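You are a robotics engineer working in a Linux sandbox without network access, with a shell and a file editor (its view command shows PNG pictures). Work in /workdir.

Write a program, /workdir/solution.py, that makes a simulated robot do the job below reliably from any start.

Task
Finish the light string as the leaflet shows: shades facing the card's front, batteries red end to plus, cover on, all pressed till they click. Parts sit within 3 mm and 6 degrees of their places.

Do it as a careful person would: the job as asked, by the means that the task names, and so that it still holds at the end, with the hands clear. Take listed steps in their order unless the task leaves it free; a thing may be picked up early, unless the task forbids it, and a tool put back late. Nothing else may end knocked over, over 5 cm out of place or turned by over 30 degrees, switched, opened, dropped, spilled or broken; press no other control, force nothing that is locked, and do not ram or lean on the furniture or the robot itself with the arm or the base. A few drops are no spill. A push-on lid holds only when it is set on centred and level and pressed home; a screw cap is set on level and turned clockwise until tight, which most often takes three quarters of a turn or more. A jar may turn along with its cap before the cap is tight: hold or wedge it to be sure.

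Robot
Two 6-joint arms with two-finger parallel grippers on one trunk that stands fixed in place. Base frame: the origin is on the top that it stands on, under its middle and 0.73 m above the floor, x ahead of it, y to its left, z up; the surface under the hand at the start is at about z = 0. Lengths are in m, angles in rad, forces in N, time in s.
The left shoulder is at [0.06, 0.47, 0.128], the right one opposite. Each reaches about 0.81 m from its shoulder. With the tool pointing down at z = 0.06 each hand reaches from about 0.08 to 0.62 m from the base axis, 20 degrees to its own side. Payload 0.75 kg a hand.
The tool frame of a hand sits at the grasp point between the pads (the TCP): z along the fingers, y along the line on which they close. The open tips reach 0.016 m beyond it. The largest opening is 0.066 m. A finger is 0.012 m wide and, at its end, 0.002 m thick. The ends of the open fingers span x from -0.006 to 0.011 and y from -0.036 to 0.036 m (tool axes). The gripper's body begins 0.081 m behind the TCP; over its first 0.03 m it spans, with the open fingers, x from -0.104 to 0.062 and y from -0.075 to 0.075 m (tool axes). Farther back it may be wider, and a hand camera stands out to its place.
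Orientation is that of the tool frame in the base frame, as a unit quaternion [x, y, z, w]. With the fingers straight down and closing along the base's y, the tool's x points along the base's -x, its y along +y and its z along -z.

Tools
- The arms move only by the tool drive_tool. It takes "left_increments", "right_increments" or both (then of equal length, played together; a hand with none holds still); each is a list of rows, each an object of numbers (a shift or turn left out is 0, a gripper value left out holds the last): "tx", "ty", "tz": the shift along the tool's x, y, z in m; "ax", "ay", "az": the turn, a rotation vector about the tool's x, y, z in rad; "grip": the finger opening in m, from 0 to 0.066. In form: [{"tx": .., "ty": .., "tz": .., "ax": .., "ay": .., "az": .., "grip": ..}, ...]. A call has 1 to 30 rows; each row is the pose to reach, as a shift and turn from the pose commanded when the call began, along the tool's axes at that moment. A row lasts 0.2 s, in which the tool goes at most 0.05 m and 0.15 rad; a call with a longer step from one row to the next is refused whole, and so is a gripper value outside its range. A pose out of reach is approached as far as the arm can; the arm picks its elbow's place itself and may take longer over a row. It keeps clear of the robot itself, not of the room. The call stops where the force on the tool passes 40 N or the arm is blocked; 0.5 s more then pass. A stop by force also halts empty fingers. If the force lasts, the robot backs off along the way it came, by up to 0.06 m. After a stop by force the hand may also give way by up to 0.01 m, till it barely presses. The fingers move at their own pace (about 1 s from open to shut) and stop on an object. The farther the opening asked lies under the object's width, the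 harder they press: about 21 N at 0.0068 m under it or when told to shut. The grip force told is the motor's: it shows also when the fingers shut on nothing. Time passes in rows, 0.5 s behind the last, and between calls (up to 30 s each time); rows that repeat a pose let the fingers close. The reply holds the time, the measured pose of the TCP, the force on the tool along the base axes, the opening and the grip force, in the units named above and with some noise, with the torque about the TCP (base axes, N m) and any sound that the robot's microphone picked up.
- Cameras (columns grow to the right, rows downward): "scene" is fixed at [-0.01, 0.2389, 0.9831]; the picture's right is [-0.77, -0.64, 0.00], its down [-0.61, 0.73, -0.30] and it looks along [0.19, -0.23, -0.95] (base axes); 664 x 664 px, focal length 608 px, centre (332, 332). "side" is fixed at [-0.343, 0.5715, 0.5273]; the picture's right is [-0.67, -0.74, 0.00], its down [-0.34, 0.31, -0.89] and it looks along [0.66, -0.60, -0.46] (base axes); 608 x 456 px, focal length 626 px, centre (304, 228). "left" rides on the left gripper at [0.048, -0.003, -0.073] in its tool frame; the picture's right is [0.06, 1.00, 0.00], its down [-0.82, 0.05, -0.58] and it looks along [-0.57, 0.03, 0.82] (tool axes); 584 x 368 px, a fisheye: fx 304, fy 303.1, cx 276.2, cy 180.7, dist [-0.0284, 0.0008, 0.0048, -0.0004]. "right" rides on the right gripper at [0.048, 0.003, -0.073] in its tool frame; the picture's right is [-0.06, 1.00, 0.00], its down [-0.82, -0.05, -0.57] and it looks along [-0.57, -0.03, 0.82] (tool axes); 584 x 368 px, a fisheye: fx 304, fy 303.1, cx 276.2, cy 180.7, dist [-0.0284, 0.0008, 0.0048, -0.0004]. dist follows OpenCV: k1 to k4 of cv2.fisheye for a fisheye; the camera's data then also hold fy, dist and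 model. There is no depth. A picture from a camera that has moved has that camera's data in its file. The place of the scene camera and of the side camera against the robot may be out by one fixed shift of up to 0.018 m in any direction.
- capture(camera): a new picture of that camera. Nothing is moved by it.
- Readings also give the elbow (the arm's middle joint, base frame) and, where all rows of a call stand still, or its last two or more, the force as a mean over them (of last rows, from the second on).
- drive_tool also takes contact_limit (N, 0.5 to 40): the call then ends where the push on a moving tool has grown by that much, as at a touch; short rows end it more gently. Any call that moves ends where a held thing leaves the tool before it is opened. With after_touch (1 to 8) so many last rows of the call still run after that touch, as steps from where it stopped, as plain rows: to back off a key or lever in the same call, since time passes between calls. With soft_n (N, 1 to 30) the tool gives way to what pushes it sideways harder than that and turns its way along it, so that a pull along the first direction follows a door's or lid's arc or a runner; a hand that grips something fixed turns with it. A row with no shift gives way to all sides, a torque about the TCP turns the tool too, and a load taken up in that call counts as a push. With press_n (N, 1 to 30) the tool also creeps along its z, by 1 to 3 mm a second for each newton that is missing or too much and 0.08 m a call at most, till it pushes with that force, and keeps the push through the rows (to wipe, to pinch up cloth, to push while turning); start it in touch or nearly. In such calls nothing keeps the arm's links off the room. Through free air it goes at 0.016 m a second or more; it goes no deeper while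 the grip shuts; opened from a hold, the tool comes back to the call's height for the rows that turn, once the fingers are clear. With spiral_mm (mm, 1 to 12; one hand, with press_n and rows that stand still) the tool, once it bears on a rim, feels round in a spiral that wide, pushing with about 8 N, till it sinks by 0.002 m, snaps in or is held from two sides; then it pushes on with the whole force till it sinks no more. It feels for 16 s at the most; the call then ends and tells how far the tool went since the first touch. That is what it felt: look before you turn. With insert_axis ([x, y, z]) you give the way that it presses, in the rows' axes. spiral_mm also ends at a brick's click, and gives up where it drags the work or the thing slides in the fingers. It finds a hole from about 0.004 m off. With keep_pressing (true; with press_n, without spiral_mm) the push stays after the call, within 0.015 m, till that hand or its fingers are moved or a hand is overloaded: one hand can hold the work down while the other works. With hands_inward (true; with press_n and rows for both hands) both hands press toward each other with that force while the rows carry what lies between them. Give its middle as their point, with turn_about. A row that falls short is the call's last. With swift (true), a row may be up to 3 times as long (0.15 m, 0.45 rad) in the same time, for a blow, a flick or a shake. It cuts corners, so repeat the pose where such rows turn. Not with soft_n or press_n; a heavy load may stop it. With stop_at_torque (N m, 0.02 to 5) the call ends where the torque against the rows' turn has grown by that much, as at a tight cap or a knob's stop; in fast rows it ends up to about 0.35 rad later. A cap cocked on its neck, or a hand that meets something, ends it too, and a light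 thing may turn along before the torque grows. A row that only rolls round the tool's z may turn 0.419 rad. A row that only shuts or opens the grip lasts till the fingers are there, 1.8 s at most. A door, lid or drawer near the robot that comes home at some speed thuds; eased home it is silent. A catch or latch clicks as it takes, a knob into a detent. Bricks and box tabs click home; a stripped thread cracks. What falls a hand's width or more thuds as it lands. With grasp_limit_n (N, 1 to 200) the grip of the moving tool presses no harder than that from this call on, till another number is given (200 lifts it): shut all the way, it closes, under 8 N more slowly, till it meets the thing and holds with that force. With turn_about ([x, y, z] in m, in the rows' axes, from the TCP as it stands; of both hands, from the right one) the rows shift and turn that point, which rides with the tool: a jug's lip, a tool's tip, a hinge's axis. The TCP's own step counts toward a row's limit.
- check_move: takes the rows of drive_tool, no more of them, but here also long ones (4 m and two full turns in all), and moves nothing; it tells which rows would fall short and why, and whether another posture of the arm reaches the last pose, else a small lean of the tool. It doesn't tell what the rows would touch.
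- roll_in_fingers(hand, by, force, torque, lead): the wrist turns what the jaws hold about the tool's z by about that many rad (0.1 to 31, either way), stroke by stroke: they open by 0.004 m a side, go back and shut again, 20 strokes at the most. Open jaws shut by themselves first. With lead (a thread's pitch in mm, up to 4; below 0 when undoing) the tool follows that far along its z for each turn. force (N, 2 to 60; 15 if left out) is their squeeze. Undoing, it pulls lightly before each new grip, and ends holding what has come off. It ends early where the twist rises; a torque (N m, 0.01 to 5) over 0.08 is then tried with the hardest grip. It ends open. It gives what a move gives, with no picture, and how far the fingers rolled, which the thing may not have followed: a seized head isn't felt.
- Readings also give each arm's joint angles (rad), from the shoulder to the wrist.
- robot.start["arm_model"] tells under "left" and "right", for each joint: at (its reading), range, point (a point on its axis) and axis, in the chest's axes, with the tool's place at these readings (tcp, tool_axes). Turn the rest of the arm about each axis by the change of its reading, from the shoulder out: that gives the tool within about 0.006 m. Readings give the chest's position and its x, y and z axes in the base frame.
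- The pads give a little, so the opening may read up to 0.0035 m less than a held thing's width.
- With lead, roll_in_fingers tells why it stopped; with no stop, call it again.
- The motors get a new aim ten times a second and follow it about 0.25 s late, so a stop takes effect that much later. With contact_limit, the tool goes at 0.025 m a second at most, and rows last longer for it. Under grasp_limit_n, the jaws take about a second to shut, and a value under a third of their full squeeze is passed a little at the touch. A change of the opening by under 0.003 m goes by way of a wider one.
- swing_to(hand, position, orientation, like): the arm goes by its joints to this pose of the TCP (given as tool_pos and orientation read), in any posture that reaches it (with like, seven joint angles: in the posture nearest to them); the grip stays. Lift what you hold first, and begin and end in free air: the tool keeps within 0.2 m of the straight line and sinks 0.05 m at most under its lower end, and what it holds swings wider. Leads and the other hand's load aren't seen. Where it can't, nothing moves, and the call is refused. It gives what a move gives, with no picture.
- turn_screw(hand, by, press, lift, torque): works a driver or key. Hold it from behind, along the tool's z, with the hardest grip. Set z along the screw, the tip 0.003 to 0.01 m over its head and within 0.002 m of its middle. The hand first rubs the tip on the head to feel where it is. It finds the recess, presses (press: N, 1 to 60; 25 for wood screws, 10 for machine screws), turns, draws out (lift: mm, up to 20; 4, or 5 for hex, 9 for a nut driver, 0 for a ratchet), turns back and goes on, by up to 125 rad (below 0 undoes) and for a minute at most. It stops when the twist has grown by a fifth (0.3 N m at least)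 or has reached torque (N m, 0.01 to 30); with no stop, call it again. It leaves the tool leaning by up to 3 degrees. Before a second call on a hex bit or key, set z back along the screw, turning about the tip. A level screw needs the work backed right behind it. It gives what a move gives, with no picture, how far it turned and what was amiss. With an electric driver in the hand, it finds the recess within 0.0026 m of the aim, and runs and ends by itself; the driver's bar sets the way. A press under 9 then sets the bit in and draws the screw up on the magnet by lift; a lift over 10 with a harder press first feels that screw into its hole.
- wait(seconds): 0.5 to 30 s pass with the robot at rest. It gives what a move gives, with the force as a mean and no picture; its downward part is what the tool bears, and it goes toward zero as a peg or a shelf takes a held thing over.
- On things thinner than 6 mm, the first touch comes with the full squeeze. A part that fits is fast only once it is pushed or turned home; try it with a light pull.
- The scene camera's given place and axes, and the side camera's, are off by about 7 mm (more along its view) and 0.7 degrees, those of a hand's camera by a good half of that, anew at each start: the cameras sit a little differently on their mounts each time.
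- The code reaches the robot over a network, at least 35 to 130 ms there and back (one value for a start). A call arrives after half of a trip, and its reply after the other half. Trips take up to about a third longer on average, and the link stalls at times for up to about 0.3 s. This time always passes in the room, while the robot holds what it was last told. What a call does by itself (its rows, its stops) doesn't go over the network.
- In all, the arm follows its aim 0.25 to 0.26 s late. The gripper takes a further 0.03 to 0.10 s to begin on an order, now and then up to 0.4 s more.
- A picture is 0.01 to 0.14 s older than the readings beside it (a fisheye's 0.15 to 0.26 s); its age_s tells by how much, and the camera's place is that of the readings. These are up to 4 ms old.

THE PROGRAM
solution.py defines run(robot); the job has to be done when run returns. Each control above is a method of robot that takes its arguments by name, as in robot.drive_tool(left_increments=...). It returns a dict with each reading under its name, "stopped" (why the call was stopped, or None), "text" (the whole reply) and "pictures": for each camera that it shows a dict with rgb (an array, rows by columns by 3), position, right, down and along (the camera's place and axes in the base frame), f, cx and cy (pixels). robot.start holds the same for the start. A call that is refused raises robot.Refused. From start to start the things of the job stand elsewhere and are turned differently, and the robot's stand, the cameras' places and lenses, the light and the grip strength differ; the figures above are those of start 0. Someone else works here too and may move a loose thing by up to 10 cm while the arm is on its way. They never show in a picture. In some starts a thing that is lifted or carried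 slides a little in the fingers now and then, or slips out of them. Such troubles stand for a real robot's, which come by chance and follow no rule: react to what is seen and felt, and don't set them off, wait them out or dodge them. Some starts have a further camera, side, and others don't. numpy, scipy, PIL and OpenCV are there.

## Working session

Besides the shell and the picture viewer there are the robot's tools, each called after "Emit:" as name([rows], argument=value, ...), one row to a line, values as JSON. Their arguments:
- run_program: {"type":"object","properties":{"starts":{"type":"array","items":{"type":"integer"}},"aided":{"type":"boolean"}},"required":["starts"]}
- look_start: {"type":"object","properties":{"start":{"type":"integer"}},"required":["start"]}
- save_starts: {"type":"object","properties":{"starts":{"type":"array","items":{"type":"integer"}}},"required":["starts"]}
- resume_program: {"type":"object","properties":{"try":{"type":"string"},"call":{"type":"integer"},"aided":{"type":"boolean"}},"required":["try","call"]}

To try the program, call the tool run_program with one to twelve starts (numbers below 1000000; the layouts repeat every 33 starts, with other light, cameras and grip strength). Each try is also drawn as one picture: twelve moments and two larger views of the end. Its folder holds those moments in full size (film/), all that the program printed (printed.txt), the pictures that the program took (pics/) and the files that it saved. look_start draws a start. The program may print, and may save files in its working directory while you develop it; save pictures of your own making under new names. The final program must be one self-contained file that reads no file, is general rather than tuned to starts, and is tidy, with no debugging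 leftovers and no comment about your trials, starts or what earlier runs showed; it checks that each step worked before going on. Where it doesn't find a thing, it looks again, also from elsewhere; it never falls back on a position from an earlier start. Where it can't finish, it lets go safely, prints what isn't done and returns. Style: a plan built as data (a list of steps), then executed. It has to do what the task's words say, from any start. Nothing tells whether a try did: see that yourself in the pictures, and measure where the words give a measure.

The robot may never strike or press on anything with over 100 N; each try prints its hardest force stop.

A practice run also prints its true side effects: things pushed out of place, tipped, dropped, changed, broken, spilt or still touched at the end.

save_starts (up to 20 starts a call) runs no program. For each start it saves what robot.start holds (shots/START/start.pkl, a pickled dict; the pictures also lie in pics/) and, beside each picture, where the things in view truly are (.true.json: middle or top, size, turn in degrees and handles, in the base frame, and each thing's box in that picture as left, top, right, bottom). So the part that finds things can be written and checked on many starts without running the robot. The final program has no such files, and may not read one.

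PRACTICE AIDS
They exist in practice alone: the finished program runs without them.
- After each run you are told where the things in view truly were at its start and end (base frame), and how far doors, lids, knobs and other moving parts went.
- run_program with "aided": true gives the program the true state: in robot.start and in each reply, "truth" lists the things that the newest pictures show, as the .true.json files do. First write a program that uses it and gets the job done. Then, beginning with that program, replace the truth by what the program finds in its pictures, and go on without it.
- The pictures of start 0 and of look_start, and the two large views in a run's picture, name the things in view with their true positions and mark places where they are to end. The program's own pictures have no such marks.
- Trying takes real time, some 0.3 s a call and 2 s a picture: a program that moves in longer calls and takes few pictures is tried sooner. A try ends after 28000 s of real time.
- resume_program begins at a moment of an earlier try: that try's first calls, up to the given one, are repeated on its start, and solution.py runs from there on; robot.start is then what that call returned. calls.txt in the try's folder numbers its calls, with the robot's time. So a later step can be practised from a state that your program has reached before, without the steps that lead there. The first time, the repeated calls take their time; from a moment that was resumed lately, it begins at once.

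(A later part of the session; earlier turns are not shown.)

```bash
cd /workdir && cat src/e_parts.py src/f_room.py
```

```text
# ---------------------------------------------------------------- the parts

LYING = 1.68  # the tilt of a shade that lies on its side
TIPPED = 0.7  # the tilt beyond which a part does not fall back onto its underside


def lathe(profile, count=60):
    """Points on a body of revolution about z, from (radius, height) pairs in mm."""
    round_ = flat(np.arange(count) * 2 * np.pi / count)
    return np.vstack([r * round_ + z * UP for r, z in profile]) / 1000


def rod(radius, start, end):
    """Points on a cylinder that lies on the table along y, in mm."""
    return lathe([(radius, start), (radius, end)])[:, [0, 2, 1]] + UP * radius / 1000


def block(x, y, low, high):
    return np.array([[i * x, j * y, z] for i in (-1, 1) for j in (-1, 1) for z in (low, high)]) / 1000


@dataclass
class Edge:
    """Points on an edge of a part, with tests for the colours on its two sides."""
    points: np.ndarray
    tangents: np.ndarray
    outward: np.ndarray
    inside: object
    outside: object = None
    facing: tuple = (-1, 1)  # it counts where the cosine between outward and the way to the camera is in this range


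def rim(x, y, z, outside, facing=(-1, 1)):
    """The edge round a level rectangle of the cover, in mm."""
    points, outward = rectangle((x, y), 2.0)
    return Edge((points + UP * z) / 1000, np.cross(UP, outward), outward, is_green, outside, facing)


def band(radius, y, sense, inside, outside):
    """The upper part of a circle round the battery, in mm."""
    round_ = flat(np.linspace(0.8, np.pi - 0.8, 15))[:, [0, 2, 1]]
    outward = np.tile([0, sense, 0], (len(round_), 1))
    return Edge((radius * round_ + [0, y, 7]) / 1000, np.cross(round_, outward), outward, inside, outside)


def socket(colour):
    """The edge of the hole in a shade's underside."""
    round_ = flat(np.arange(30) * np.pi / 15)
    return Edge(0.0065 * round_, np.cross(UP, round_), -round_, colour)


def is_ghostly(c):
    """How much less yellow than the table around it each place of a view from above is, from 0 to 1."""
    plain = is_white(c) & (brightness(c) > 0.55 * np.percentile(brightness(c), 80))
    blue = np.log((c[..., 2] + 3) / (c[..., 1] + 3))
    plain &= abs(blue - np.median(blue[plain])) < 0.11 if plain.any() else False
    around = cv2.blur(blue * plain, (41, 41)) / (cv2.blur(plain.astype(np.float32), (41, 41)) + 1e-3)
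    return plain * ((blue - around) / 0.04).clip(0, 1)


@dataclass(eq=False)
class Kind:
    """A kind of part. Its frame lies in the middle of its underside and is parallel to the card's once it is fitted."""
    name: str
    count: int
    pieces: list  # convex pieces: points, and a colour test if their outline is sought
    marks: list  # patches seen from above: colour test, place along y, half length, half width (none if round)
    level: float  # the height of those patches
    period: float  # the turn after which it is as good as before; 0 if any turn is
    waist: float  # the height at which it is gripped
    depth: float  # the place of that grip along the tool's z
    widths: tuple  # its width there, in the grip for fitting it and across that
    side: float = 0.0  # the hand's yaw against the part in the grip for fitting it
    leeway: tuple = (0.0,)  # the turns from that grip with which it can still be fitted
    grips: tuple = (0.0,)  # the turns from that grip with which it can be lifted
    rolls: tuple = (0.0,)  # the sideways leans of the hand that make no difference to that grip
    lookalikes: tuple = ()  # the turns at which its patches look the same, unless they are round
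    tilts: tuple = (0.0,)  # the tilts at which it can rest on the table
    underside: list = ()  # its patches when it has tipped over, if they are others
    profile: list = ()  # (radius, height) in mm of a shade's body
    face: list = ()  # dark ovals on the -x side: bearing and half width in degrees, height and half height in mm
    seams: list = ()  # edges that are not on the pieces' outlines
    faint: bool = False  # whether it stands out little from the table
    glossy: bool = False  # whether sheen makes it look narrower than it is
    rest: float = 0.0  # the height of the rack in which it comes

    def __post_init__(self):
        self.cloud = np.vstack([points for points, _ in self.pieces])
        self.extent = abs(self.cloud).max(0)

    def width(self, yaw):
        """Its width between fingers that are turned by yaw from the grip for fitting it."""
        return np.dot(self.widths, np.abs([np.cos(yaw), np.sin(yaw)])) if self.lookalikes else self.widths[0]

    def squared(self, yaw):
        """What becomes of that turn as the fingers shut, and turn flat sides to lie against them."""
        return yaw - wrap(yaw, np.pi) if self.lookalikes and abs(np.sin(yaw)) < 0.9 else yaw

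    def grasp(self, yaw=0.0, pitch=0.0, roll=0.0, rise=0.0):
        """The tool's pose in the part's frame; with no turns it is the grip for fitting the part.

        A shade is gripped higher by rise; a low part by as much as the lowest corner of a leaning hand dips.
        """
        dip = 0.005 * abs(np.sin(pitch)) + 0.016 * abs(np.sin(roll)) - (TIP_Z - self.depth) * (1 - np.cos(pitch))
        tool = hanging(UP * (self.waist + (rise if self.profile else dip)), self.side + yaw, pitch, roll)
        return tool.shifted(-tool.R @ [PAD_X, 0, self.depth])

    def hides(self, points, eye):
        """Which of these points a shade's body hides from the eye, all in its own frame."""
        if not self.profile:
            return np.zeros(len(points), bool)
        radii, heights = np.array(self.profile).T / 1000
        way = points[:, None] + unit(eye - points)[:, None] * np.arange(0.003, 0.04, 0.002)[:, None]
        return (np.linalg.norm(way[..., :2], axis=-1) < np.interp(way[..., 2], heights, radii, 0, 0) - 0.0015).any(1)

    def resting(self, R, point):
        """Its pose when it is turned by R and rests on a floor, with its waist over this point of the floor."""
        return Pose(R, point - (R @ UP) * self.waist * [1, 1, 0] - UP * (self.cloud @ R[2]).min())


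PUMPKIN_BODY = [(11.8, 0.3), (14.7, 2.3), (17.9, 6.3), (19.5, 10.4), (20, 15.9), (19.5, 21.9), (17.9, 26.5), (15.9, 29.6),
                (13.7, 31.8), (10, 33)]
GHOST_BODY = [(17.9, 0), (16.4, 8), (15.7, 20), (15, 32), (14.4, 35), (13.2, 37.7), (11.5, 40.2), (9.4, 42.3), (5, 44)]
CAULDRON_BODY = [(12.8, 0), (15.3, 2), (17.3, 5.5), (18.7, 10), (19, 15), (18.6, 29), (18.4, 30.5)]
FACED = dict(period=2 * np.pi, leeway=np.radians([0, 15, -15, 30, -30]), grips=np.radians(np.arange(0, 360, 15)))

PUMPKIN = Kind("pumpkin", 2, [(lathe(PUMPKIN_BODY), is_orange), (lathe([(2.8, 31.7), (2.6, 38.8)]), is_green)],
               [(is_orange, 0, 0.018, None)], level=0.018, waist=0.017, depth=0.006, widths=(0.040, 0.040),
               profile=PUMPKIN_BODY, seams=[socket(is_orange)], tilts=(0, LYING, 2.58),
               face=[(-26, 10, 21, 3), (26, 10, 21, 3), (0, 30, 9, 2)], **FACED)
GHOST = Kind("ghost", 2, [(lathe(GHOST_BODY), is_white)],
             [(is_ghostly, 0, 0.013, None)], level=0.031, waist=0.022, depth=0.006, widths=(0.032, 0.032),
             profile=GHOST_BODY, seams=[socket(is_white)], tilts=(0, LYING), faint=True,
             face=[(-20, 8, 29, 3), (20, 8, 29, 3), (0, 9, 20, 3)], **FACED)
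CAULDRON = Kind("cauldron", 2, [(lathe(CAULDRON_BODY), is_purple), (lathe([(14.7, 30), (14.7, 30.8)]), is_lime)],
                [(is_lime, 0, 0.014, None)], level=0.031, period=0, waist=0.017, depth=0.006, widths=(0.038, 0.038),
                profile=CAULDRON_BODY, seams=[socket(is_purple)], tilts=(0, LYING, np.pi),
                underside=[(is_purple, 0, 0.018, None)])
BATTERY = Kind("battery", 2, [(rod(7, -10.4, 25), is_blue), (rod(7, -24, -10.4), is_red)],
               [(is_blue, 0.007, 0.017, 0.006), (is_red, -0.018, 0.006, 0.006)], level=0.011, period=2 * np.pi,
               waist=0.007, depth=0.0098, widths=(0.014, 0.05), side=-np.pi / 2, leeway=(0, np.pi), grips=(0, np.pi),
               rolls=(0, 0.1, -0.1, 0.2, -0.2), lookalikes=(0,), rest=0.004, glossy=True,
               seams=[band(6.3, 25, 1, is_blue, unless(is_blue)), band(7, -10.4, -1, is_blue, is_red),
                      band(6.8, -23.8, -1, is_red, unless(is_red))])
COVER = Kind("cover", 1, [(block(29.5, 31.5, 0, 9), None), (block(5, 16, 20.9, 21), None)],
             [(is_green, 0, 0.030, 0.029)], level=0.008, period=np.pi, waist=0.016, depth=0.0105, widths=(0.010, 0.032),
             side=-np.pi / 2, grips=np.radians([0, 90, 15, -15, 30, -30, 45, -45]), lookalikes=(0, np.pi / 2),
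             seams=[rim(29.5, 31.5, 9, None, (-1, 0.3)), rim(29.5, 31.5, 9, is_green, (0.3, 1)),
                    rim(29.5, 31.5, 0, unless(is_green), (0.3, 1)), rim(5, 16, 9, is_green, (0.2, 1)),
                    rim(4.7, 15.7, 20.8, is_green)])
KINDS = (PUMPKIN, GHOST, CAULDRON, BATTERY, COVER)


def spot(view, kind, marks, middle, half, cell=0.002):
    """What has these marks of a kind of part in a square of the table: (score from 0 to 1, pose), best first."""
    points, colour, seen = view.from_above([middle[0], middle[1], kind.level], half, cell)
    ticks = np.arange(-28, 29) * cell
    x, y = np.meshgrid(ticks, ticks, indexing="ij")
    layers = [(mark[0](colour) * seen).astype(np.float32) for mark in marks]
    yaws = [0.0] if marks[0][3] is None else np.arange(0, kind.period, np.pi / 24)
    responses = np.ones((len(yaws),) + seen.shape, np.float32)
    for response, yaw in zip(responses, yaws):
        across, along = x * np.cos(yaw) + y * np.sin(yaw), y * np.cos(yaw) - x * np.sin(yaw)
        for layer, (_, place, length, width) in zip(layers, marks):
            out = (np.hypot(x, y) - length if width is None
                   else np.maximum(abs(along - place) - length, abs(across) - width))
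            inner, band = out < 0, (out > 0.004) & (out < 0.014)
            np.minimum(response, cv2.filter2D(layer, -1, inner / inner.sum() - 1.5 * band / band.sum()), out=response)
    best = responses.max(0)
    peaks = np.argwhere((best == cv2.dilate(best, np.ones((13, 13), np.uint8))) & (best > 0.2))
    found = []
    for i, j in sorted(peaks, key=lambda ij: -best[tuple(ij)]):
        pose = upright([*points[i, j, :2], kind.rest], yaws[responses[:, i, j].argmax()])
        if all(np.linalg.norm(pose.p - other.p) > 0.02 for _, other in found):
            found.append((float(best[i, j]), pose))
    return found


def outline(view, cloud, pose):
    """Points on a convex piece's outline in the part's frame, with tangents and outward directions."""
    eye, middle = pose.inv() @ view.pose.p, cloud.mean(0)
    axes = np.linalg.svd((middle - eye)[None])[2]
    seen = (cloud - eye) @ axes.T
    seen = seen[:, 1:] / abs(seen[:, :1])
    hull = cv2.convexHull((seen * 1000).astype(np.float32), returnPoints=False)[:, 0]
    hull = np.r_[hull, hull[0]]
    run = np.r_[0, np.cumsum(np.linalg.norm(np.diff(seen[hull], axis=0), axis=1))]
    at = np.linspace(0, run[-1], int(np.clip(run[-1] * view.f[0] / 3, 24, 120)), endpoint=False)
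    before, points, after = (np.stack([np.interp(at + d, run[:-1], c, period=run[-1]) for c in cloud[hull[:-1]].T], 1)
                             for d in (-0.003, 0, 0.003))
    return points, unit(after - before), unit(points - middle)


def edges_shown(view, kind, pose):
    """The edges of a part that a camera can see: the outlines of its pieces, and its seams."""
    eye = pose.inv() @ view.pose.p
    for cloud, test in kind.pieces:
        if test:
            points, tangents, outward = outline(view, cloud, pose)
            sides = (abs(tangents[:, 1]) > 0.95) & (np.arange(len(points)) % 2 == 0)
            yield Edge(points, tangents, outward, test), sides if kind.glossy else ~kind.hides(points, eye), kind.glossy
    for edge in kind.seams:
        facing = (edge.outward * unit(eye - edge.points)).sum(1)
        yield edge, (facing >= edge.facing[0]) & (facing < edge.facing[1]) & ~kind.hides(edge.points, eye), False


def fit_outline(view, kind, guess, sigma, reaches):
    """Fits a part's pose to its edges. Returns it with the share of the edges in view that was found."""
    pose = guess
    for reach in reaches:
        matches, in_view = [], 0
        for edge, used, blurred in edges_shown(view, kind, pose):
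            u, n = view.normals(pose @ edge.points, edge.tangents @ pose.R.T, edge.outward @ pose.R.T)
            found, w = view.edges(u, n, reach + 2 * blurred, tint, 4 if kind.faint else 6, edge.inside, edge.outside)
            matches.append([column[used & (w > 0)] for column in (edge.points, found, n, np.full(len(u), blurred))])
            in_view += (used & view.shows(u + 3 * n) & view.shows(u - 3 * n)).sum()
        points, found, n, blurred = (np.concatenate(column) for column in zip(*matches))
        if len(points) < 10:
            return guess, 0.0

        def residuals(at):
            e = ((view.pixels(at @ points) - found) * n).sum(1)
            return np.where(blurred, 0.4 * (e - e @ blurred / max(blurred.sum(), 1)), e)

        pose, e, _ = refine(pose, residuals, guess, sigma, max(reach / 4, 1.0), 3)
    return pose, (abs(e) < 1.2).sum() / max(in_view, 30)


def ways_to_lie(view, kind, seen, floors):
    """Poses in which a fallen part may lie on these floors, where a view shows its marks at the seen pose."""
    if kind.profile:
        ways = [(turn(UP * a) @ turn([0, tilt, 0]), along) for tilt in kind.tilts for along in (0, -0.009, 0.009)
                for a in np.linspace(0, 2 * np.pi, 1 + int(12 * np.sin(tilt)), endpoint=False)]
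    else:
        leans = [0 * UP, *(0.35 * flat(seen.yaw + np.arange(4) * np.pi / 2))]
        ways = [(turn(lean) @ seen.spun(a).R, 0) for lean in leans for a in kind.lookalikes]
    pixel = view.pixels([*seen.p[:2], kind.level])
    for floor, (R, along) in product(floors, ways):
        pose = kind.resting(R, UP * floor)
        middle = pose @ (UP * (min(kind.waist, kind.level) + along))
        yield pose.shifted(view.on_level(pixel, middle[2]) - middle)


def fit_fallen(views, kind, starts, expected, possible):
    """The best possible fit to the views, the newest last; being upright and near the expected pose count for it."""
    sigma = [0.04, 0.04, 0.2, 0.01, 0.01, 0.001] if kind.profile else [0.2, 0.2, 0.2, 0.01, 0.01, 0.008]
    best, most = None, 0.45
    for start in starts:
        pose, share = fit_outline(views[-1], kind, start, sigma, (16, 8, 4, 2, 2))
        if share > 0.45 and possible(pose):
            score = 0.05 * (pose.tilt < 0.3) - 1.5 * max(np.linalg.norm(pose.p - expected.p) - 0.04, 0)
            for view in views:
                pose, share = fit_outline(view, kind, pose, sigma, (12, 6, 3, 2))
                score += share / len(views)
            if score > most:
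                best, most = pose, score
    return best


def unwrap(view, kind, pose):
    """A shade's side by height and degree from its -x side: heights in mm, darkness, and how squarely it is seen."""
    radii, heights = np.array(kind.profile).T
    z = np.arange(4, heights.max() - 3, 0.5)
    r = np.interp(z, heights, radii)
    round_ = -flat(np.radians(np.arange(360)))
    points = pose @ ((r[:, None, None] * round_ + z[:, None, None] * UP) / 1000)
    normals = unit(round_ - np.gradient(r, z)[:, None, None] * UP) @ pose.R.T
    at = view.pixels(points)
    weight = ((normals * unit(view.pose.p - points)).sum(-1) - 0.12).clip(0, 0.4) * view.shows(at)
    light = view.sample(at)[..., 0] + 5
    plain = cv2.morphologyEx(light, cv2.MORPH_CLOSE, np.ones((21, 31), np.uint8))
    return z, ((0.85 - light / plain) / 0.3).clip(0, 1), weight


def find_face(view, kind, pose):
    """Turns a shade's pose about its axis to match the face. Returns it with how much of a face shows, from 0 to 1."""
    z, dark, weight = unwrap(view, kind, pose)
    bearing = wrap(np.arange(360), 360)
    face = np.any([np.hypot((bearing - b) / db, (z[:, None] - h) / dh) < 1 for b, db, h, dh in kind.face], 0)
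    face = cv2.GaussianBlur(face.astype(np.float32), (1, 0), 0, sigmaY=2)

    def overlap(a, b):
        return np.fft.irfft(np.fft.rfft(a) * np.fft.rfft(b).conj()).sum(0)

    gain = overlap(2 * weight * dark, face) - overlap(weight, face ** 2)
    best = gain.argmax()
    near = np.arange(best - 6, best + 7)
    top = (gain[near % 360] - 0.85 * gain[best]).clip(0) + 1e-9
    return pose.spun(np.radians(top @ near / top.sum())), gain[best] / overlap(weight, face ** 2).max()


# ---------------------------------------------------------------- the room

LEAN = 0.47  # of the leaflet
SHEET = np.array([[0, 1, 0], [np.sin(LEAN), 0, np.cos(LEAN)]])  # its directions: to the left and up
LEAFLET_INK = [(y, 0.193) for y in (0.15, 0.05, -0.05, -0.15)] + [(0.155, 0.04), (0.055, 0.04), (-0.05, 0.07), (-0.15, 0.068)]
LEAFLET_BLANK = [(y, v) for y in (0.15, 0.05, -0.05, -0.15) for v in (0.16, 0.228, 0.105)] + [(-0.05, 0.035), (-0.15, 0.035)]
TABLE_END = 0.615  # from the card's middle to the right; a wall may stand there


def match_leaflet(view, card):
    """The middle of the leaflet's lower edge, from where it is printed and where blank, and how well that matches."""
    light = brightness(view.rgb)
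    ink = (light < 0.75 * cv2.morphologyEx(light, cv2.MORPH_CLOSE, np.ones((41, 41), np.uint8))).astype(np.float32)
    strokes = [np.array([(y + d, v) for y, v in marks for d in (-0.032, -0.016, 0, 0.016, 0.032)]) @ SHEET
               for marks in (LEAFLET_INK, LEAFLET_BLANK)]
    places = np.mgrid[0.07:0.3:0.004, -0.25:0.25:0.008, 0:1].reshape(3, -1).T + card.p * [1, 1, 0]
    best = (0.0, upright(places[0] * [1, 0, 0]))
    for yaw in np.radians(np.arange(-24, 25, 2)):
        inked, blank = (view.sample(view.pixels(places[:, None] + s @ turn(UP * yaw).T), ink).mean(1) for s in strokes)
        score = inked - 1.5 * blank
        if score.max() > best[0]:
            best = (score.max(), upright(places[score.argmax()], yaw))
    return best[::-1]


def finger_points(width):
    """Points on the outside of the fingers, in the tool frame."""
    return np.array([[x, side * (width / 2 + y), TIP_Z - back] for back in np.arange(0, 0.061, 0.01) for side in (-1, 1)
                     for x in (-0.0016 - 0.168 * back, 0.0081 + 0.238 * back) for y in (0, 0.0021 + 0.305 * back)])


def body_points():
    """Points on the outside of the gripper's body, in the tool frame."""
    corners = np.array([[-0.104, 0.03], [-0.04, 0.075], [0.025, 0.075], [0.065, 0.03]])
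    corners = np.vstack([corners, corners[::-1] * [1, -1]])
    ring = np.vstack([a + s * (b - a) for a, b in zip(corners, np.roll(corners, -1, 0)) for s in (0, 0.25, 0.5, 0.75)])
    return np.vstack([np.c_[ring, np.full(len(ring), z)] for z in (-0.075, -0.115)])


BODY = body_points()


@dataclass(eq=False)
class Part:
    kind: Kind
    pose: Pose
    score: float = 1.0  # how sure it is that this is such a part
    studied: bool = False  # whether a hand camera has measured its place
    turned: bool = False  # whether it is known which way it is turned
    clicked: bool = False
    views: tuple = ()  # the last views of it where it lies

    @property
    def tipped(self):
        return self.pose.tilt > TIPPED and bool(self.kind.profile)

    def lies_at(self, seat):
        off = seat.inv() @ self.pose
        askew = abs(wrap(off.yaw, self.kind.period)) if self.kind.lookalikes else 0
        return np.linalg.norm(off.p[:2]) < 0.003 and off.p[2] < 0.008 and max(off.tilt, askew) < 0.13

    def solid(self):
        x, y, top = self.kind.extent
        if self.tipped:
            middle = self.pose @ (UP * top / 2)
            return upright(middle), (0, 0), np.hypot(x, top / 2), middle[2] + x
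        top += self.pose.p[2] + y * np.sin(self.pose.tilt)
        return (self.pose, (0, 0), x, top) if self.kind.profile else (self.pose, (x, y), 0, top)


class Room:
    """What is known of the table: the card, the leaflet, the parts, and how near a hand would come to them."""

    def __init__(self, card, leaflet):
        self.card, self.leaflet = card, leaflet
        self.loose, self.fitted, self.mistaken = [], [], []
        self.fallen = set()  # the kinds of which a part may lie anywhere, and any way up
        self.holder = (card, (0.077, 0.207), 0, CARD_TOP + 0.002)
        mast = upright([0, 0, 0])
        self.fixtures = [self.holder, (card @ upright(BOX), (0.0265, 0.0285), 0, CARD_TOP + 0.017),
                         (mast, (0, 0), 0.05, 0.07), (mast, (0, 0), 0.025, 1.0)]
        self.fixtures += [(card @ upright(bulb), (0, 0), 0.006, CARD_TOP + 0.027) for bulb in BULBS]

    @staticmethod
    def gaps(points, solid):
        """Distances from an upright solid, given by pose, half sizes, rounding and the height of its top."""
        pose, half, radius, top = solid
        x = abs((points - pose.p) @ turn(UP * pose.yaw))[:, :2] - half
        side, over = np.linalg.norm(x.clip(0), axis=1) + x.max(1).clip(None, 0) - radius, points[:, 2] - top
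        return np.where((side > 0) & (over > 0), np.hypot(side, over), np.maximum(side, over))

    def bounds(self, points):
        """Distances from the leaflet and the table's end."""
        x, y, z = (self.leaflet.inv() @ points).T
        leaflet = np.max([z * np.sin(LEAN) - x * np.cos(LEAN), abs(y) - 0.21, z - 0.265, x - 0.2], 0) - 0.005
        return np.minimum(leaflet, points[:, 1] - self.card.p[1] + TABLE_END)

    def solids(self, arm, but=None):
        base = [(upright(arm.foot), (0, 0), radius, top) for radius, top in ((0.11, 0.02), (0.08, 0.06), (0.055, 0.25))]
        return self.fixtures + base + [part.solid() for part in self.loose + self.fitted if part is not but]

    def clearance(self, arm, q, width, but=None, bounds_only=False):
        """How near the hand, its load and the elbow come to anything at these joint readings; below 0 if they can't."""
        if q is None:
            return -1.0
        tool = arm.true(arm.chain(q)[0], q)
        if np.linalg.norm((tool @ [0, 0, -0.12] - arm.foot)[:2]) < 0.125:
            return -1.0
        body = tool @ BODY
        points = np.vstack([body, tool @ finger_points(width)])
        if arm.load and not bounds_only:
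            points = np.vstack([points, tool @ arm.load.pose @ arm.load.kind.cloud[::7]])
        bearing = arm.sense * q[0]
        elbow = arm.foot + 0.4 * UP + (0.3 * np.sin(q[1]) - 0.018) * flat(bearing)
        least = self.bounds(np.vstack([points, elbow + 0.04 * flat(bearing + np.array([-1, 1]) * np.pi / 2)])).min()
        least = min(least, body[:, 2].min())
        if bounds_only:
            return least
        return min(least, *(self.gaps(points, solid).min() for solid in self.solids(arm, but)))

    def allows(self, arm, tool, width=OPEN, margin=0.008, **options):
        return self.clearance(arm, arm.joints_for(tool), width, **options) > margin

    def without_fitted(self, view, kind):
        """A view in which the fitted parts of a kind are hidden."""
        view = copy(view)
        view.clear = view.clear.copy()
        for part in self.fitted:
            if part.kind is kind:
                view.hide(part.pose @ kind.cloud)
        return view

    def sightings(self, view, kind, middle, half, least):
        """Parts of this kind that a view seems to show in a square of the table; on the card only after a fall."""
        fallen = kind in self.fallen
        spots = spot(view, kind, kind.marks, middle, half)
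        if fallen and kind.underside:
            spots += spot(view, kind, kind.underside, middle, half)
        return [Part(kind, pose, score) for score, pose in spots
                if score > least and self.bounds(pose.p[None])[0] > -0.02 and pose.p[1] < self.card.p[1] + TABLE_END
                and (fallen or (pose.p[0] > -0.01 and self.from_holder(pose) > -0.005))]

    def from_holder(self, pose):
        """The level distance from the card's holder; below 0 over it."""
        return self.gaps(pose.p[None] * [1, 1, 0], self.holder)[0]

    def floors(self, pose):
        """The heights on which a fallen part may rest there."""
        return (0.0,) if self.from_holder(pose) > 0.035 else (0.0, CARD_TOP, 2 * CARD_TOP)

    def count(self, kind):
        return sum(part.kind is kind for part in self.loose + self.fitted)

    def lacks(self, kind):
        """Whether a part of this kind has to be sought: no loose one is known, or a fallen one isn't."""
        return all(part.kind is not kind for part in self.loose) or (kind in self.fallen and self.count(kind) < kind.count)

    def take_stock(self, view, middle, half):
        """Adds the parts that a view shows and that aren't known yet."""
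        view.hide(self.leaflet @ (np.mgrid[-0.22:0.23:0.04, 0:0.31:0.03].reshape(2, -1).T @ SHEET))
        seen = [part for kind in KINDS for part in self.sightings(self.without_fitted(view, kind), kind, middle, half, 0.45)]
        for part in sorted(seen, key=lambda part: -part.score):
            missing = self.count(part.kind) < part.kind.count
            taken = self.loose + [other for other in self.mistaken if other.kind is part.kind]
            if missing and all(np.linalg.norm((other.pose.p - part.pose.p)[:2]) > 0.025 for other in taken):
                self.loose.append(part)

    def routes(self, arm, goal, width):
        """Joint readings along clear ways to the goal: straight, or by way of a free place to turn."""
        need = min(0.012, *(self.clearance(arm, q, width) - 0.002 for q in (arm.q, goal)))
        ways = [[]]
        for bearing, radius, height in product(arm.sense * np.array([(arm.q[0] + goal[0]) / 2, arm.q[0], goal[0]]),
                                               (0.3, 0.24, 0.38), (0.14,)):
            ways.append(hanging(arm.foot + radius * flat(bearing) + height * UP, bearing))
        for way in ways:
            stops = [arm.q, goal]
            if way:
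                hub = arm.joints_for(way)
                if hub is None:
                    continue
                stops[1:1] = [np.r_[hub[:5], q[5]] for q in stops]
            legs = [arm.path(a, b) for a, b in zip(stops, stops[1:])]
            if all(legs) and all(self.clearance(arm, q, width) > need for leg in legs for q in leg):
                yield [arm.q] + [q for leg in legs for q in leg[1:]]
```

```bash
cd /workdir && sed -n 1,290p src/g_job.py
```

```text
# ---------------------------------------------------------------- the job

CARRY = 0.074  # the height of a part's underside on its way
SLACK = 0.014  # by which the fingers are wider than a part as they go down round it
APPROACH = 0.045  # the stretch over which a hand goes along its fingers to a part
LEANING = 1.0  # the most by which a hand leans as it grips or sets down
STANCES = (  # for looking at a point: its place in the tool frame, the hand's pitch, and a cost
    ((-0.07, 0, 0.10), 0, 0), ((-0.04, 0, 0.10), 0, 0.7), ((0, 0, 0.12), 0, 1.5), ((-0.12, 0, 0.10), 0, 1.6),
    ((-0.07, 0, 0.10), 0.3, 1.7), ((-0.03, 0, 0.11), -0.45, 2.0), ((-0.07, 0, 0.10), 0.55, 2.2), ((-0.16, 0, 0.08), 0, 2.3))
SLIDES = list(product((0, 0.2, -0.2, 0.4, -0.4, 0.65, -0.65), (0, 0.006)))  # of a part in the fingers: turn and shift
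SEARCH = 0.0014 * np.array([  # shifts along the tool's axes to try where a part catches
    (0, 0, 0), (1, 0, 0), (-1, 0, 0), (0, 1, 0), (0, -1, 0), (1, 1, 0), (-1, -1, 0), (1, -1, 0), (-1, 1, 0)])


def raised(tool, part):
    """A tool pose lifted by as much as takes a part from this pose to the height for carrying it."""
    return tool.shifted(UP * (CARRY - part.p[2] + 0.018 * (1 - part.R[2, 2])))


def backed(tool, distance):
    """A tool pose drawn back along the fingers."""
    return tool.shifted(-distance * tool.R[:, 2])


class Job:
    def __init__(self, robot):
        self.robot = robot
        self.arms = [Arm(robot, name) for name in ("left", "right")]
        self.room = self.overview = None

    # moving and looking

    def route(self, arm, pose, width, onward=()):
        """Joint readings along a clear way to a pose, from which the hand can go straight on to others; or None."""
        stops = [arm.joints_for(stop) for stop in (pose, *onward)]
        if any(q is None for q in stops) or not all(arm.path(a, b) for a, b in zip(stops, stops[1:])):
            return None
        for path in islice(self.room.routes(arm, stops[0], max(arm.width, width)), 3):
            if arm.permits(path[::-(len(path) // 20 + 1)][::-1] + stops[1:]):
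                return path
        return None

    def can_work(self, arm, tool, raised):
        """Whether a hand can get down to a pose from above, and has a little room there."""
        self.make_room(arm)
        play = [tool.nudged(np.r_[UP * 0.06 * (-1) ** k, 0.004 * (flat(k * np.pi / 2) - UP)]) for k in np.arange(4)]
        return self.route(arm, raised, OPEN, [backed(tool, APPROACH), tool, *play]) is not None

    def travel(self, arm, pose, grip=None, then=None):
        """Takes one hand to a pose by a clear way, and from there straight on to another; the other hand stands aside."""
        self.make_room(arm)
        self.move(arm, pose, grip, then)

    def move(self, arm, pose, grip=None, then=None):
        path = self.route(arm, pose, grip or 0, [then] if then else [])
        if path is None:
            raise Trouble(f"the {arm.name} hand has no clear way to {np.round(pose.p, 3)}")
        arm.follow(path + (arm.path(path[-1], arm.joints_for(then), 0.02)[1:] if then else []), grip)

    def make_room(self, arm):
        for other in self.arms:
            if other is not arm:
                self.park(other)

    def park(self, arm):
        aside = hanging([0.33, arm.shoulder[1], 0.2])
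        if np.linalg.norm(arm.true().p - aside.p) < 0.03:
            return
        if self.room:
            self.move(arm, aside, None if arm.load else OPEN)
        else:
            arm.go(aside, OPEN, pace=0.035)

    def nearest(self, point):
        return sorted(self.arms, key=lambda arm: np.linalg.norm(arm.foot - point))

    def sight(self, arm):
        """Takes a picture with a hand; measures its load, and corrects its place by the card if that shows."""
        view = arm.look()
        if arm.load:
            self.measure_load(arm, view)
        for part in self.room.fitted:
            view.hide(part.pose @ part.kind.cloud)
        first, card = not arm.sightings, self.room.card
        if first:
            seen, scale = match_card(view, card, 0.06, np.radians(np.arange(-12, 13, 3)), (0.8, 0.9, 1, 1.1, 1.2))
            view.pose = card @ seen.inv() @ view.pose
            view.pose.p = card.p + (view.pose.p - card.p) / scale
        pose, count, info = track_card(view, card, np.repeat([0.04, 0.015] if first else [0.01, 0.004], 3), (10, 5, 3, 2))
        if count > (100 if first else 25 if np.linalg.norm(pose.p - view.pose.p) < 0.007 else 80):
            tool = pose @ arm.lens.inv()
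            lever = np.eye(6)
            lever[3:, :3] = np.cross(np.eye(3), pose.p - tool.p).T
            arm.learn(view.read, view.q, tool, lever.T @ info @ lever / 0.3 ** 2)
        view.pose, view.clear = arm.true(view.read, view.q) @ arm.lens, arm.finger_mask(view)
        return view

    def measure_load(self, arm, view):
        """Finds how the held part sits in the fingers, and hides it in the view."""
        kind, world = arm.load.kind, view.pose
        view.pose = arm.lens
        pads, best = np.array([PAD_X, 0, kind.depth]), 0
        for pivot, slide in SLIDES:
            slid = Pose(turn([0, pivot, 0]), pads + UP * slide) @ arm.load.pose.shifted(-pads)
            fit, share = fit_outline(view, kind, slid, [0.03 if kind.profile else 0.01, 0.03, 0.01, 0.003, 0.001, 0.003], (16, 8, 4, 2, 2))
            if share > best + 0.1:
                pose, best = fit, share
            if best > 0.68:
                break
        if arm.width < 0.004 or best < 0.4:
            raise Trouble(f"the {kind.name} is not in the fingers as it should be")
        if kind.face and arm.load.turned:
            turned, shown = find_face(view, kind, pose)
            pose = turned if shown > 0.3 else pose
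        arm.load.pose = pose
        view.hide(pose @ kind.cloud)
        view.pose = world

    def viewpoints(self, arm, point, preference):
        """Poses from which a hand looks at a point on the table; preference gives the cost of each hand yaw."""
        options = product(np.radians(np.arange(-180, 180, 15)), STANCES)
        for yaw, (seen, pitch, _) in sorted(options, key=lambda option: preference(option[0]) + option[1][2]):
            tool = hanging(point * [1, 1, 0], yaw, pitch)
            tool = tool.shifted(-tool.R @ seen)
            if self.room.allows(arm, tool, margin=0.014):
                yield tool

    def look_at(self, arm, point, preference):
        self.make_room(arm)
        for tool in islice(self.viewpoints(arm, point, preference), 30):
            path = self.route(arm, tool, OPEN, [tool.shifted(-UP * 0.01)])
            if path:
                arm.follow(path, OPEN)
                return self.sight(arm)
        raise Trouble(f"the {arm.name} hand cannot look at {np.round(point, 3)}")

    # finding things

    def fixed_view(self, camera, card):
        """A picture of a fixed camera whose pose is corrected by the card, and the card's pose; or None."""
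        view = View(self.robot.capture(camera=camera)["pictures"][camera])
        seen, _ = match_card(view, card or upright([0.25, 0, CARD_TOP]), 0.15, np.radians(np.arange(-21, 22, 3)))
        pose, count, _ = track_card(view, seen, [0.012] * 3 + [0.015] * 3, (6, 4, 2, 2))
        if count < 80:
            return None
        seen = view.pose @ pose.inv() @ seen
        card = card or upright([*seen.p[:2], CARD_TOP], seen.yaw)
        view.pose = card @ seen.inv() @ view.pose
        return view, card

    def survey(self):
        """Finds the card, the leaflet and the parts, and has each hand take its bearings from the card."""
        for arm in self.arms:
            self.park(arm)
        for camera in (name for name in ("scene", "side") if name in self.robot.start["pictures"]):
            found = self.fixed_view(camera, None)
            if found:
                break
        else:
            raise Trouble("the card is not in view")
        self.overview, card = found
        self.camera = camera
        self.room = Room(card, match_leaflet(self.overview, card)[0])
        self.room.take_stock(self.overview, card.p, 0.5)
        for arm in self.arms[::-1]:
            side = np.sign(arm.shoulder[1])
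            found = arm.find_fingers(View(self.robot.start["pictures"][arm.name])) or arm.find_fingers(arm.look())
            for place in ([-0.07, 0.17 * side, 0.14], [-0.04, 0.12 * side, 0.10]):
                self.travel(arm, hanging(card @ place), OPEN)
                found = found or arm.find_fingers(arm.look())
                self.sight(arm)
            if not (found and arm.sightings):
                raise Trouble(f"the {arm.name} camera does not show its fingers and the card")

    def search(self, kind):
        """Looks over the table anew, with the fixed camera and then, while this kind is lacking, with the hands."""
        room = self.room
        for arm in self.arms:
            self.park(arm)
        view = View(self.robot.capture(camera=self.camera)["pictures"][self.camera])
        view.pose, self.overview, room.loose = self.overview.pose, view, []
        room.take_stock(view, room.card.p, 0.5)
        for x, y in product((0.27, 0.1, 0.44), (-0.12, -0.3, -0.45, 0.45, 0.3, 0.12)):
            if not room.lacks(kind):
                return
            point = np.array([x, y, 0])
            arm = self.nearest(point)[0]
            bearing = heading(point - arm.foot)
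            with suppress(Trouble):
                room.take_stock(self.look_at(arm, point, lambda yaw: abs(wrap(yaw - bearing))), point, 0.12)

    def choose(self, kind, arm):
        """The loose part of this kind that is in the way on the card, or else is handiest for an arm."""
        if self.room.lacks(kind):
            self.search(kind)
        parts = [part for part in self.room.loose if part.kind is kind]
        if not parts:
            raise Trouble(f"no loose {kind.name} is to be seen")
        return min(parts, key=lambda part: (self.room.from_holder(part.pose) > 0, np.linalg.norm(part.pose.p - arm.foot)))

    def starts(self, view, part):
        """Groups of poses from which a part's outline is sought in a view, the likeliest first."""
        room, kind, expected = self.room, part.kind, part.pose
        others = [other.pose.p for other in room.loose if other is not part and other.kind is kind and other.score > 0.6]
        seen = [other.pose for other in room.sightings(view, kind, expected.p, 0.13, 0.2)
                if all(np.linalg.norm(other.pose.p - p) > 0.02 for p in others)]
        seen = sorted(seen, key=lambda pose: np.linalg.norm(pose.p - expected.p))[:3]
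        seen.insert(0 if part.studied else len(seen), expected)
        if kind not in room.fallen:
            return [[upright([*pose.p[:2], expected.p[2]], pose.yaw + a) for a in kind.lookalikes or (0,)]
                    for pose in seen]
        ways = [way for pose in seen for way in ways_to_lie(view, kind, pose, room.floors(pose))]
        pose = fit_fallen((*part.views, view)[-2:], kind, [expected, *ways], expected,
                          lambda pose: room.bounds(pose @ kind.cloud).min() > -0.025)
        return [] if pose is None else [[pose if pose.tilt > 0.12 else upright(pose.p, pose.yaw)]]

    def locate(self, view, part):
        """Measures a loose part's pose in a view, also if it lies some way off. Returns whether it is there."""
        kind, expected = part.kind, part.pose
        sigma = [0.003, 0.003, 0.1 if kind.lookalikes else 0.001, 0.01, 0.01, 0.002]
        view = self.room.without_fitted(view, kind)
        for starts in self.starts(view, part):
            pose, share = max((fit_outline(view, kind, start, sigma, (16, 8, 4, 2, 2)) for start in starts),
                              key=lambda fit: fit[1])
            if share > 0.5:
                off = expected.inv() @ pose
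                pose = pose.spun((wrap(off.yaw, kind.period) if kind.lookalikes else 0) - off.yaw)
                moved = np.linalg.norm(off.p[:2]) > 0.01 or off.tilt > 0.3
                part.pose, part.score = pose if pose.tilt > 0.1 else upright(pose.p, pose.yaw), 2.0
                part.studied, part.turned = True, (part.turned and not moved) or not kind.face
                part.views = (*part.views[-1:], view)
                return True
        return False

    def study(self, arm, part):
        """Looks at a loose part, from several sides if it fell or faces away. Returns whether it is there."""
        tried, hint, misses, fallen = [], None, 0, part.kind in self.room.fallen

        def cost(yaw):
            if hint is not None:
                return 2 * abs(wrap(yaw - hint))
            fresh = min([abs(wrap(yaw - before)) for before in tried] + [2.0])
            return 0.3 * abs(wrap(yaw - arm.true().yaw)) - 2 * fresh

        for _ in range(5):
            view = self.look_at(arm, part.pose.p, cost)
            tried.append(arm.true().yaw)
            if not self.locate(view, part):
                misses += 1
                if misses > fallen:
                    return False
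                continue
            if not (part.turned or part.tipped):
                pose, shown = find_face(view, part.kind, part.pose)
                hint = pose.yaw if 0.06 < shown <= 0.4 and hint is None else None
                if shown > 0.4:
                    part.pose, part.turned = pose, True
            if (part.turned or part.tipped) and len(part.views) > fallen:
                break
        return True

    def give_up(self, part):
        """Looks over the table again for a part that isn't as it was seen; a place that misleads twice is left."""
        doubted, part.score = part.score < 0.6, 0
        self.search(part.kind)
        for other in self.room.loose:
            if other.kind is part.kind and np.linalg.norm((other.pose.p - part.pose.p)[:2]) < 0.015:
                other.score = 0.5
                if doubted:
                    self.room.loose.remove(other)
                    self.room.mistaken.append(other)
                elif self.room.fallen:
                    self.room.fallen.add(part.kind)
                break

    # taking parts

    def grasps(self, arm, part, for_fitting):
        """Clear grips on a loose part, the best first: its pose as one of its like poses, and how the hand takes it."""
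        kind = part.kind
        poses = [part.pose.spun(a) for a in np.arange(0, 6.28, kind.period or np.pi / 12)]
        if for_fitting:
            options = product(poses, kind.leeway if part.turned else (), (0,), kind.rolls, (0,))
        elif part.tipped:
            options = product(poses, kind.grips, np.radians(np.arange(-180, 180, 6)), (0,), (0, -0.008, 0.008))
        else:
            options = product(poses, kind.grips, np.radians([0, 15, -15, 25, -25, 35, -35]), kind.rolls, (0,))

        def cost(option):
            pose, yaw, pitch, roll, rise = option
```

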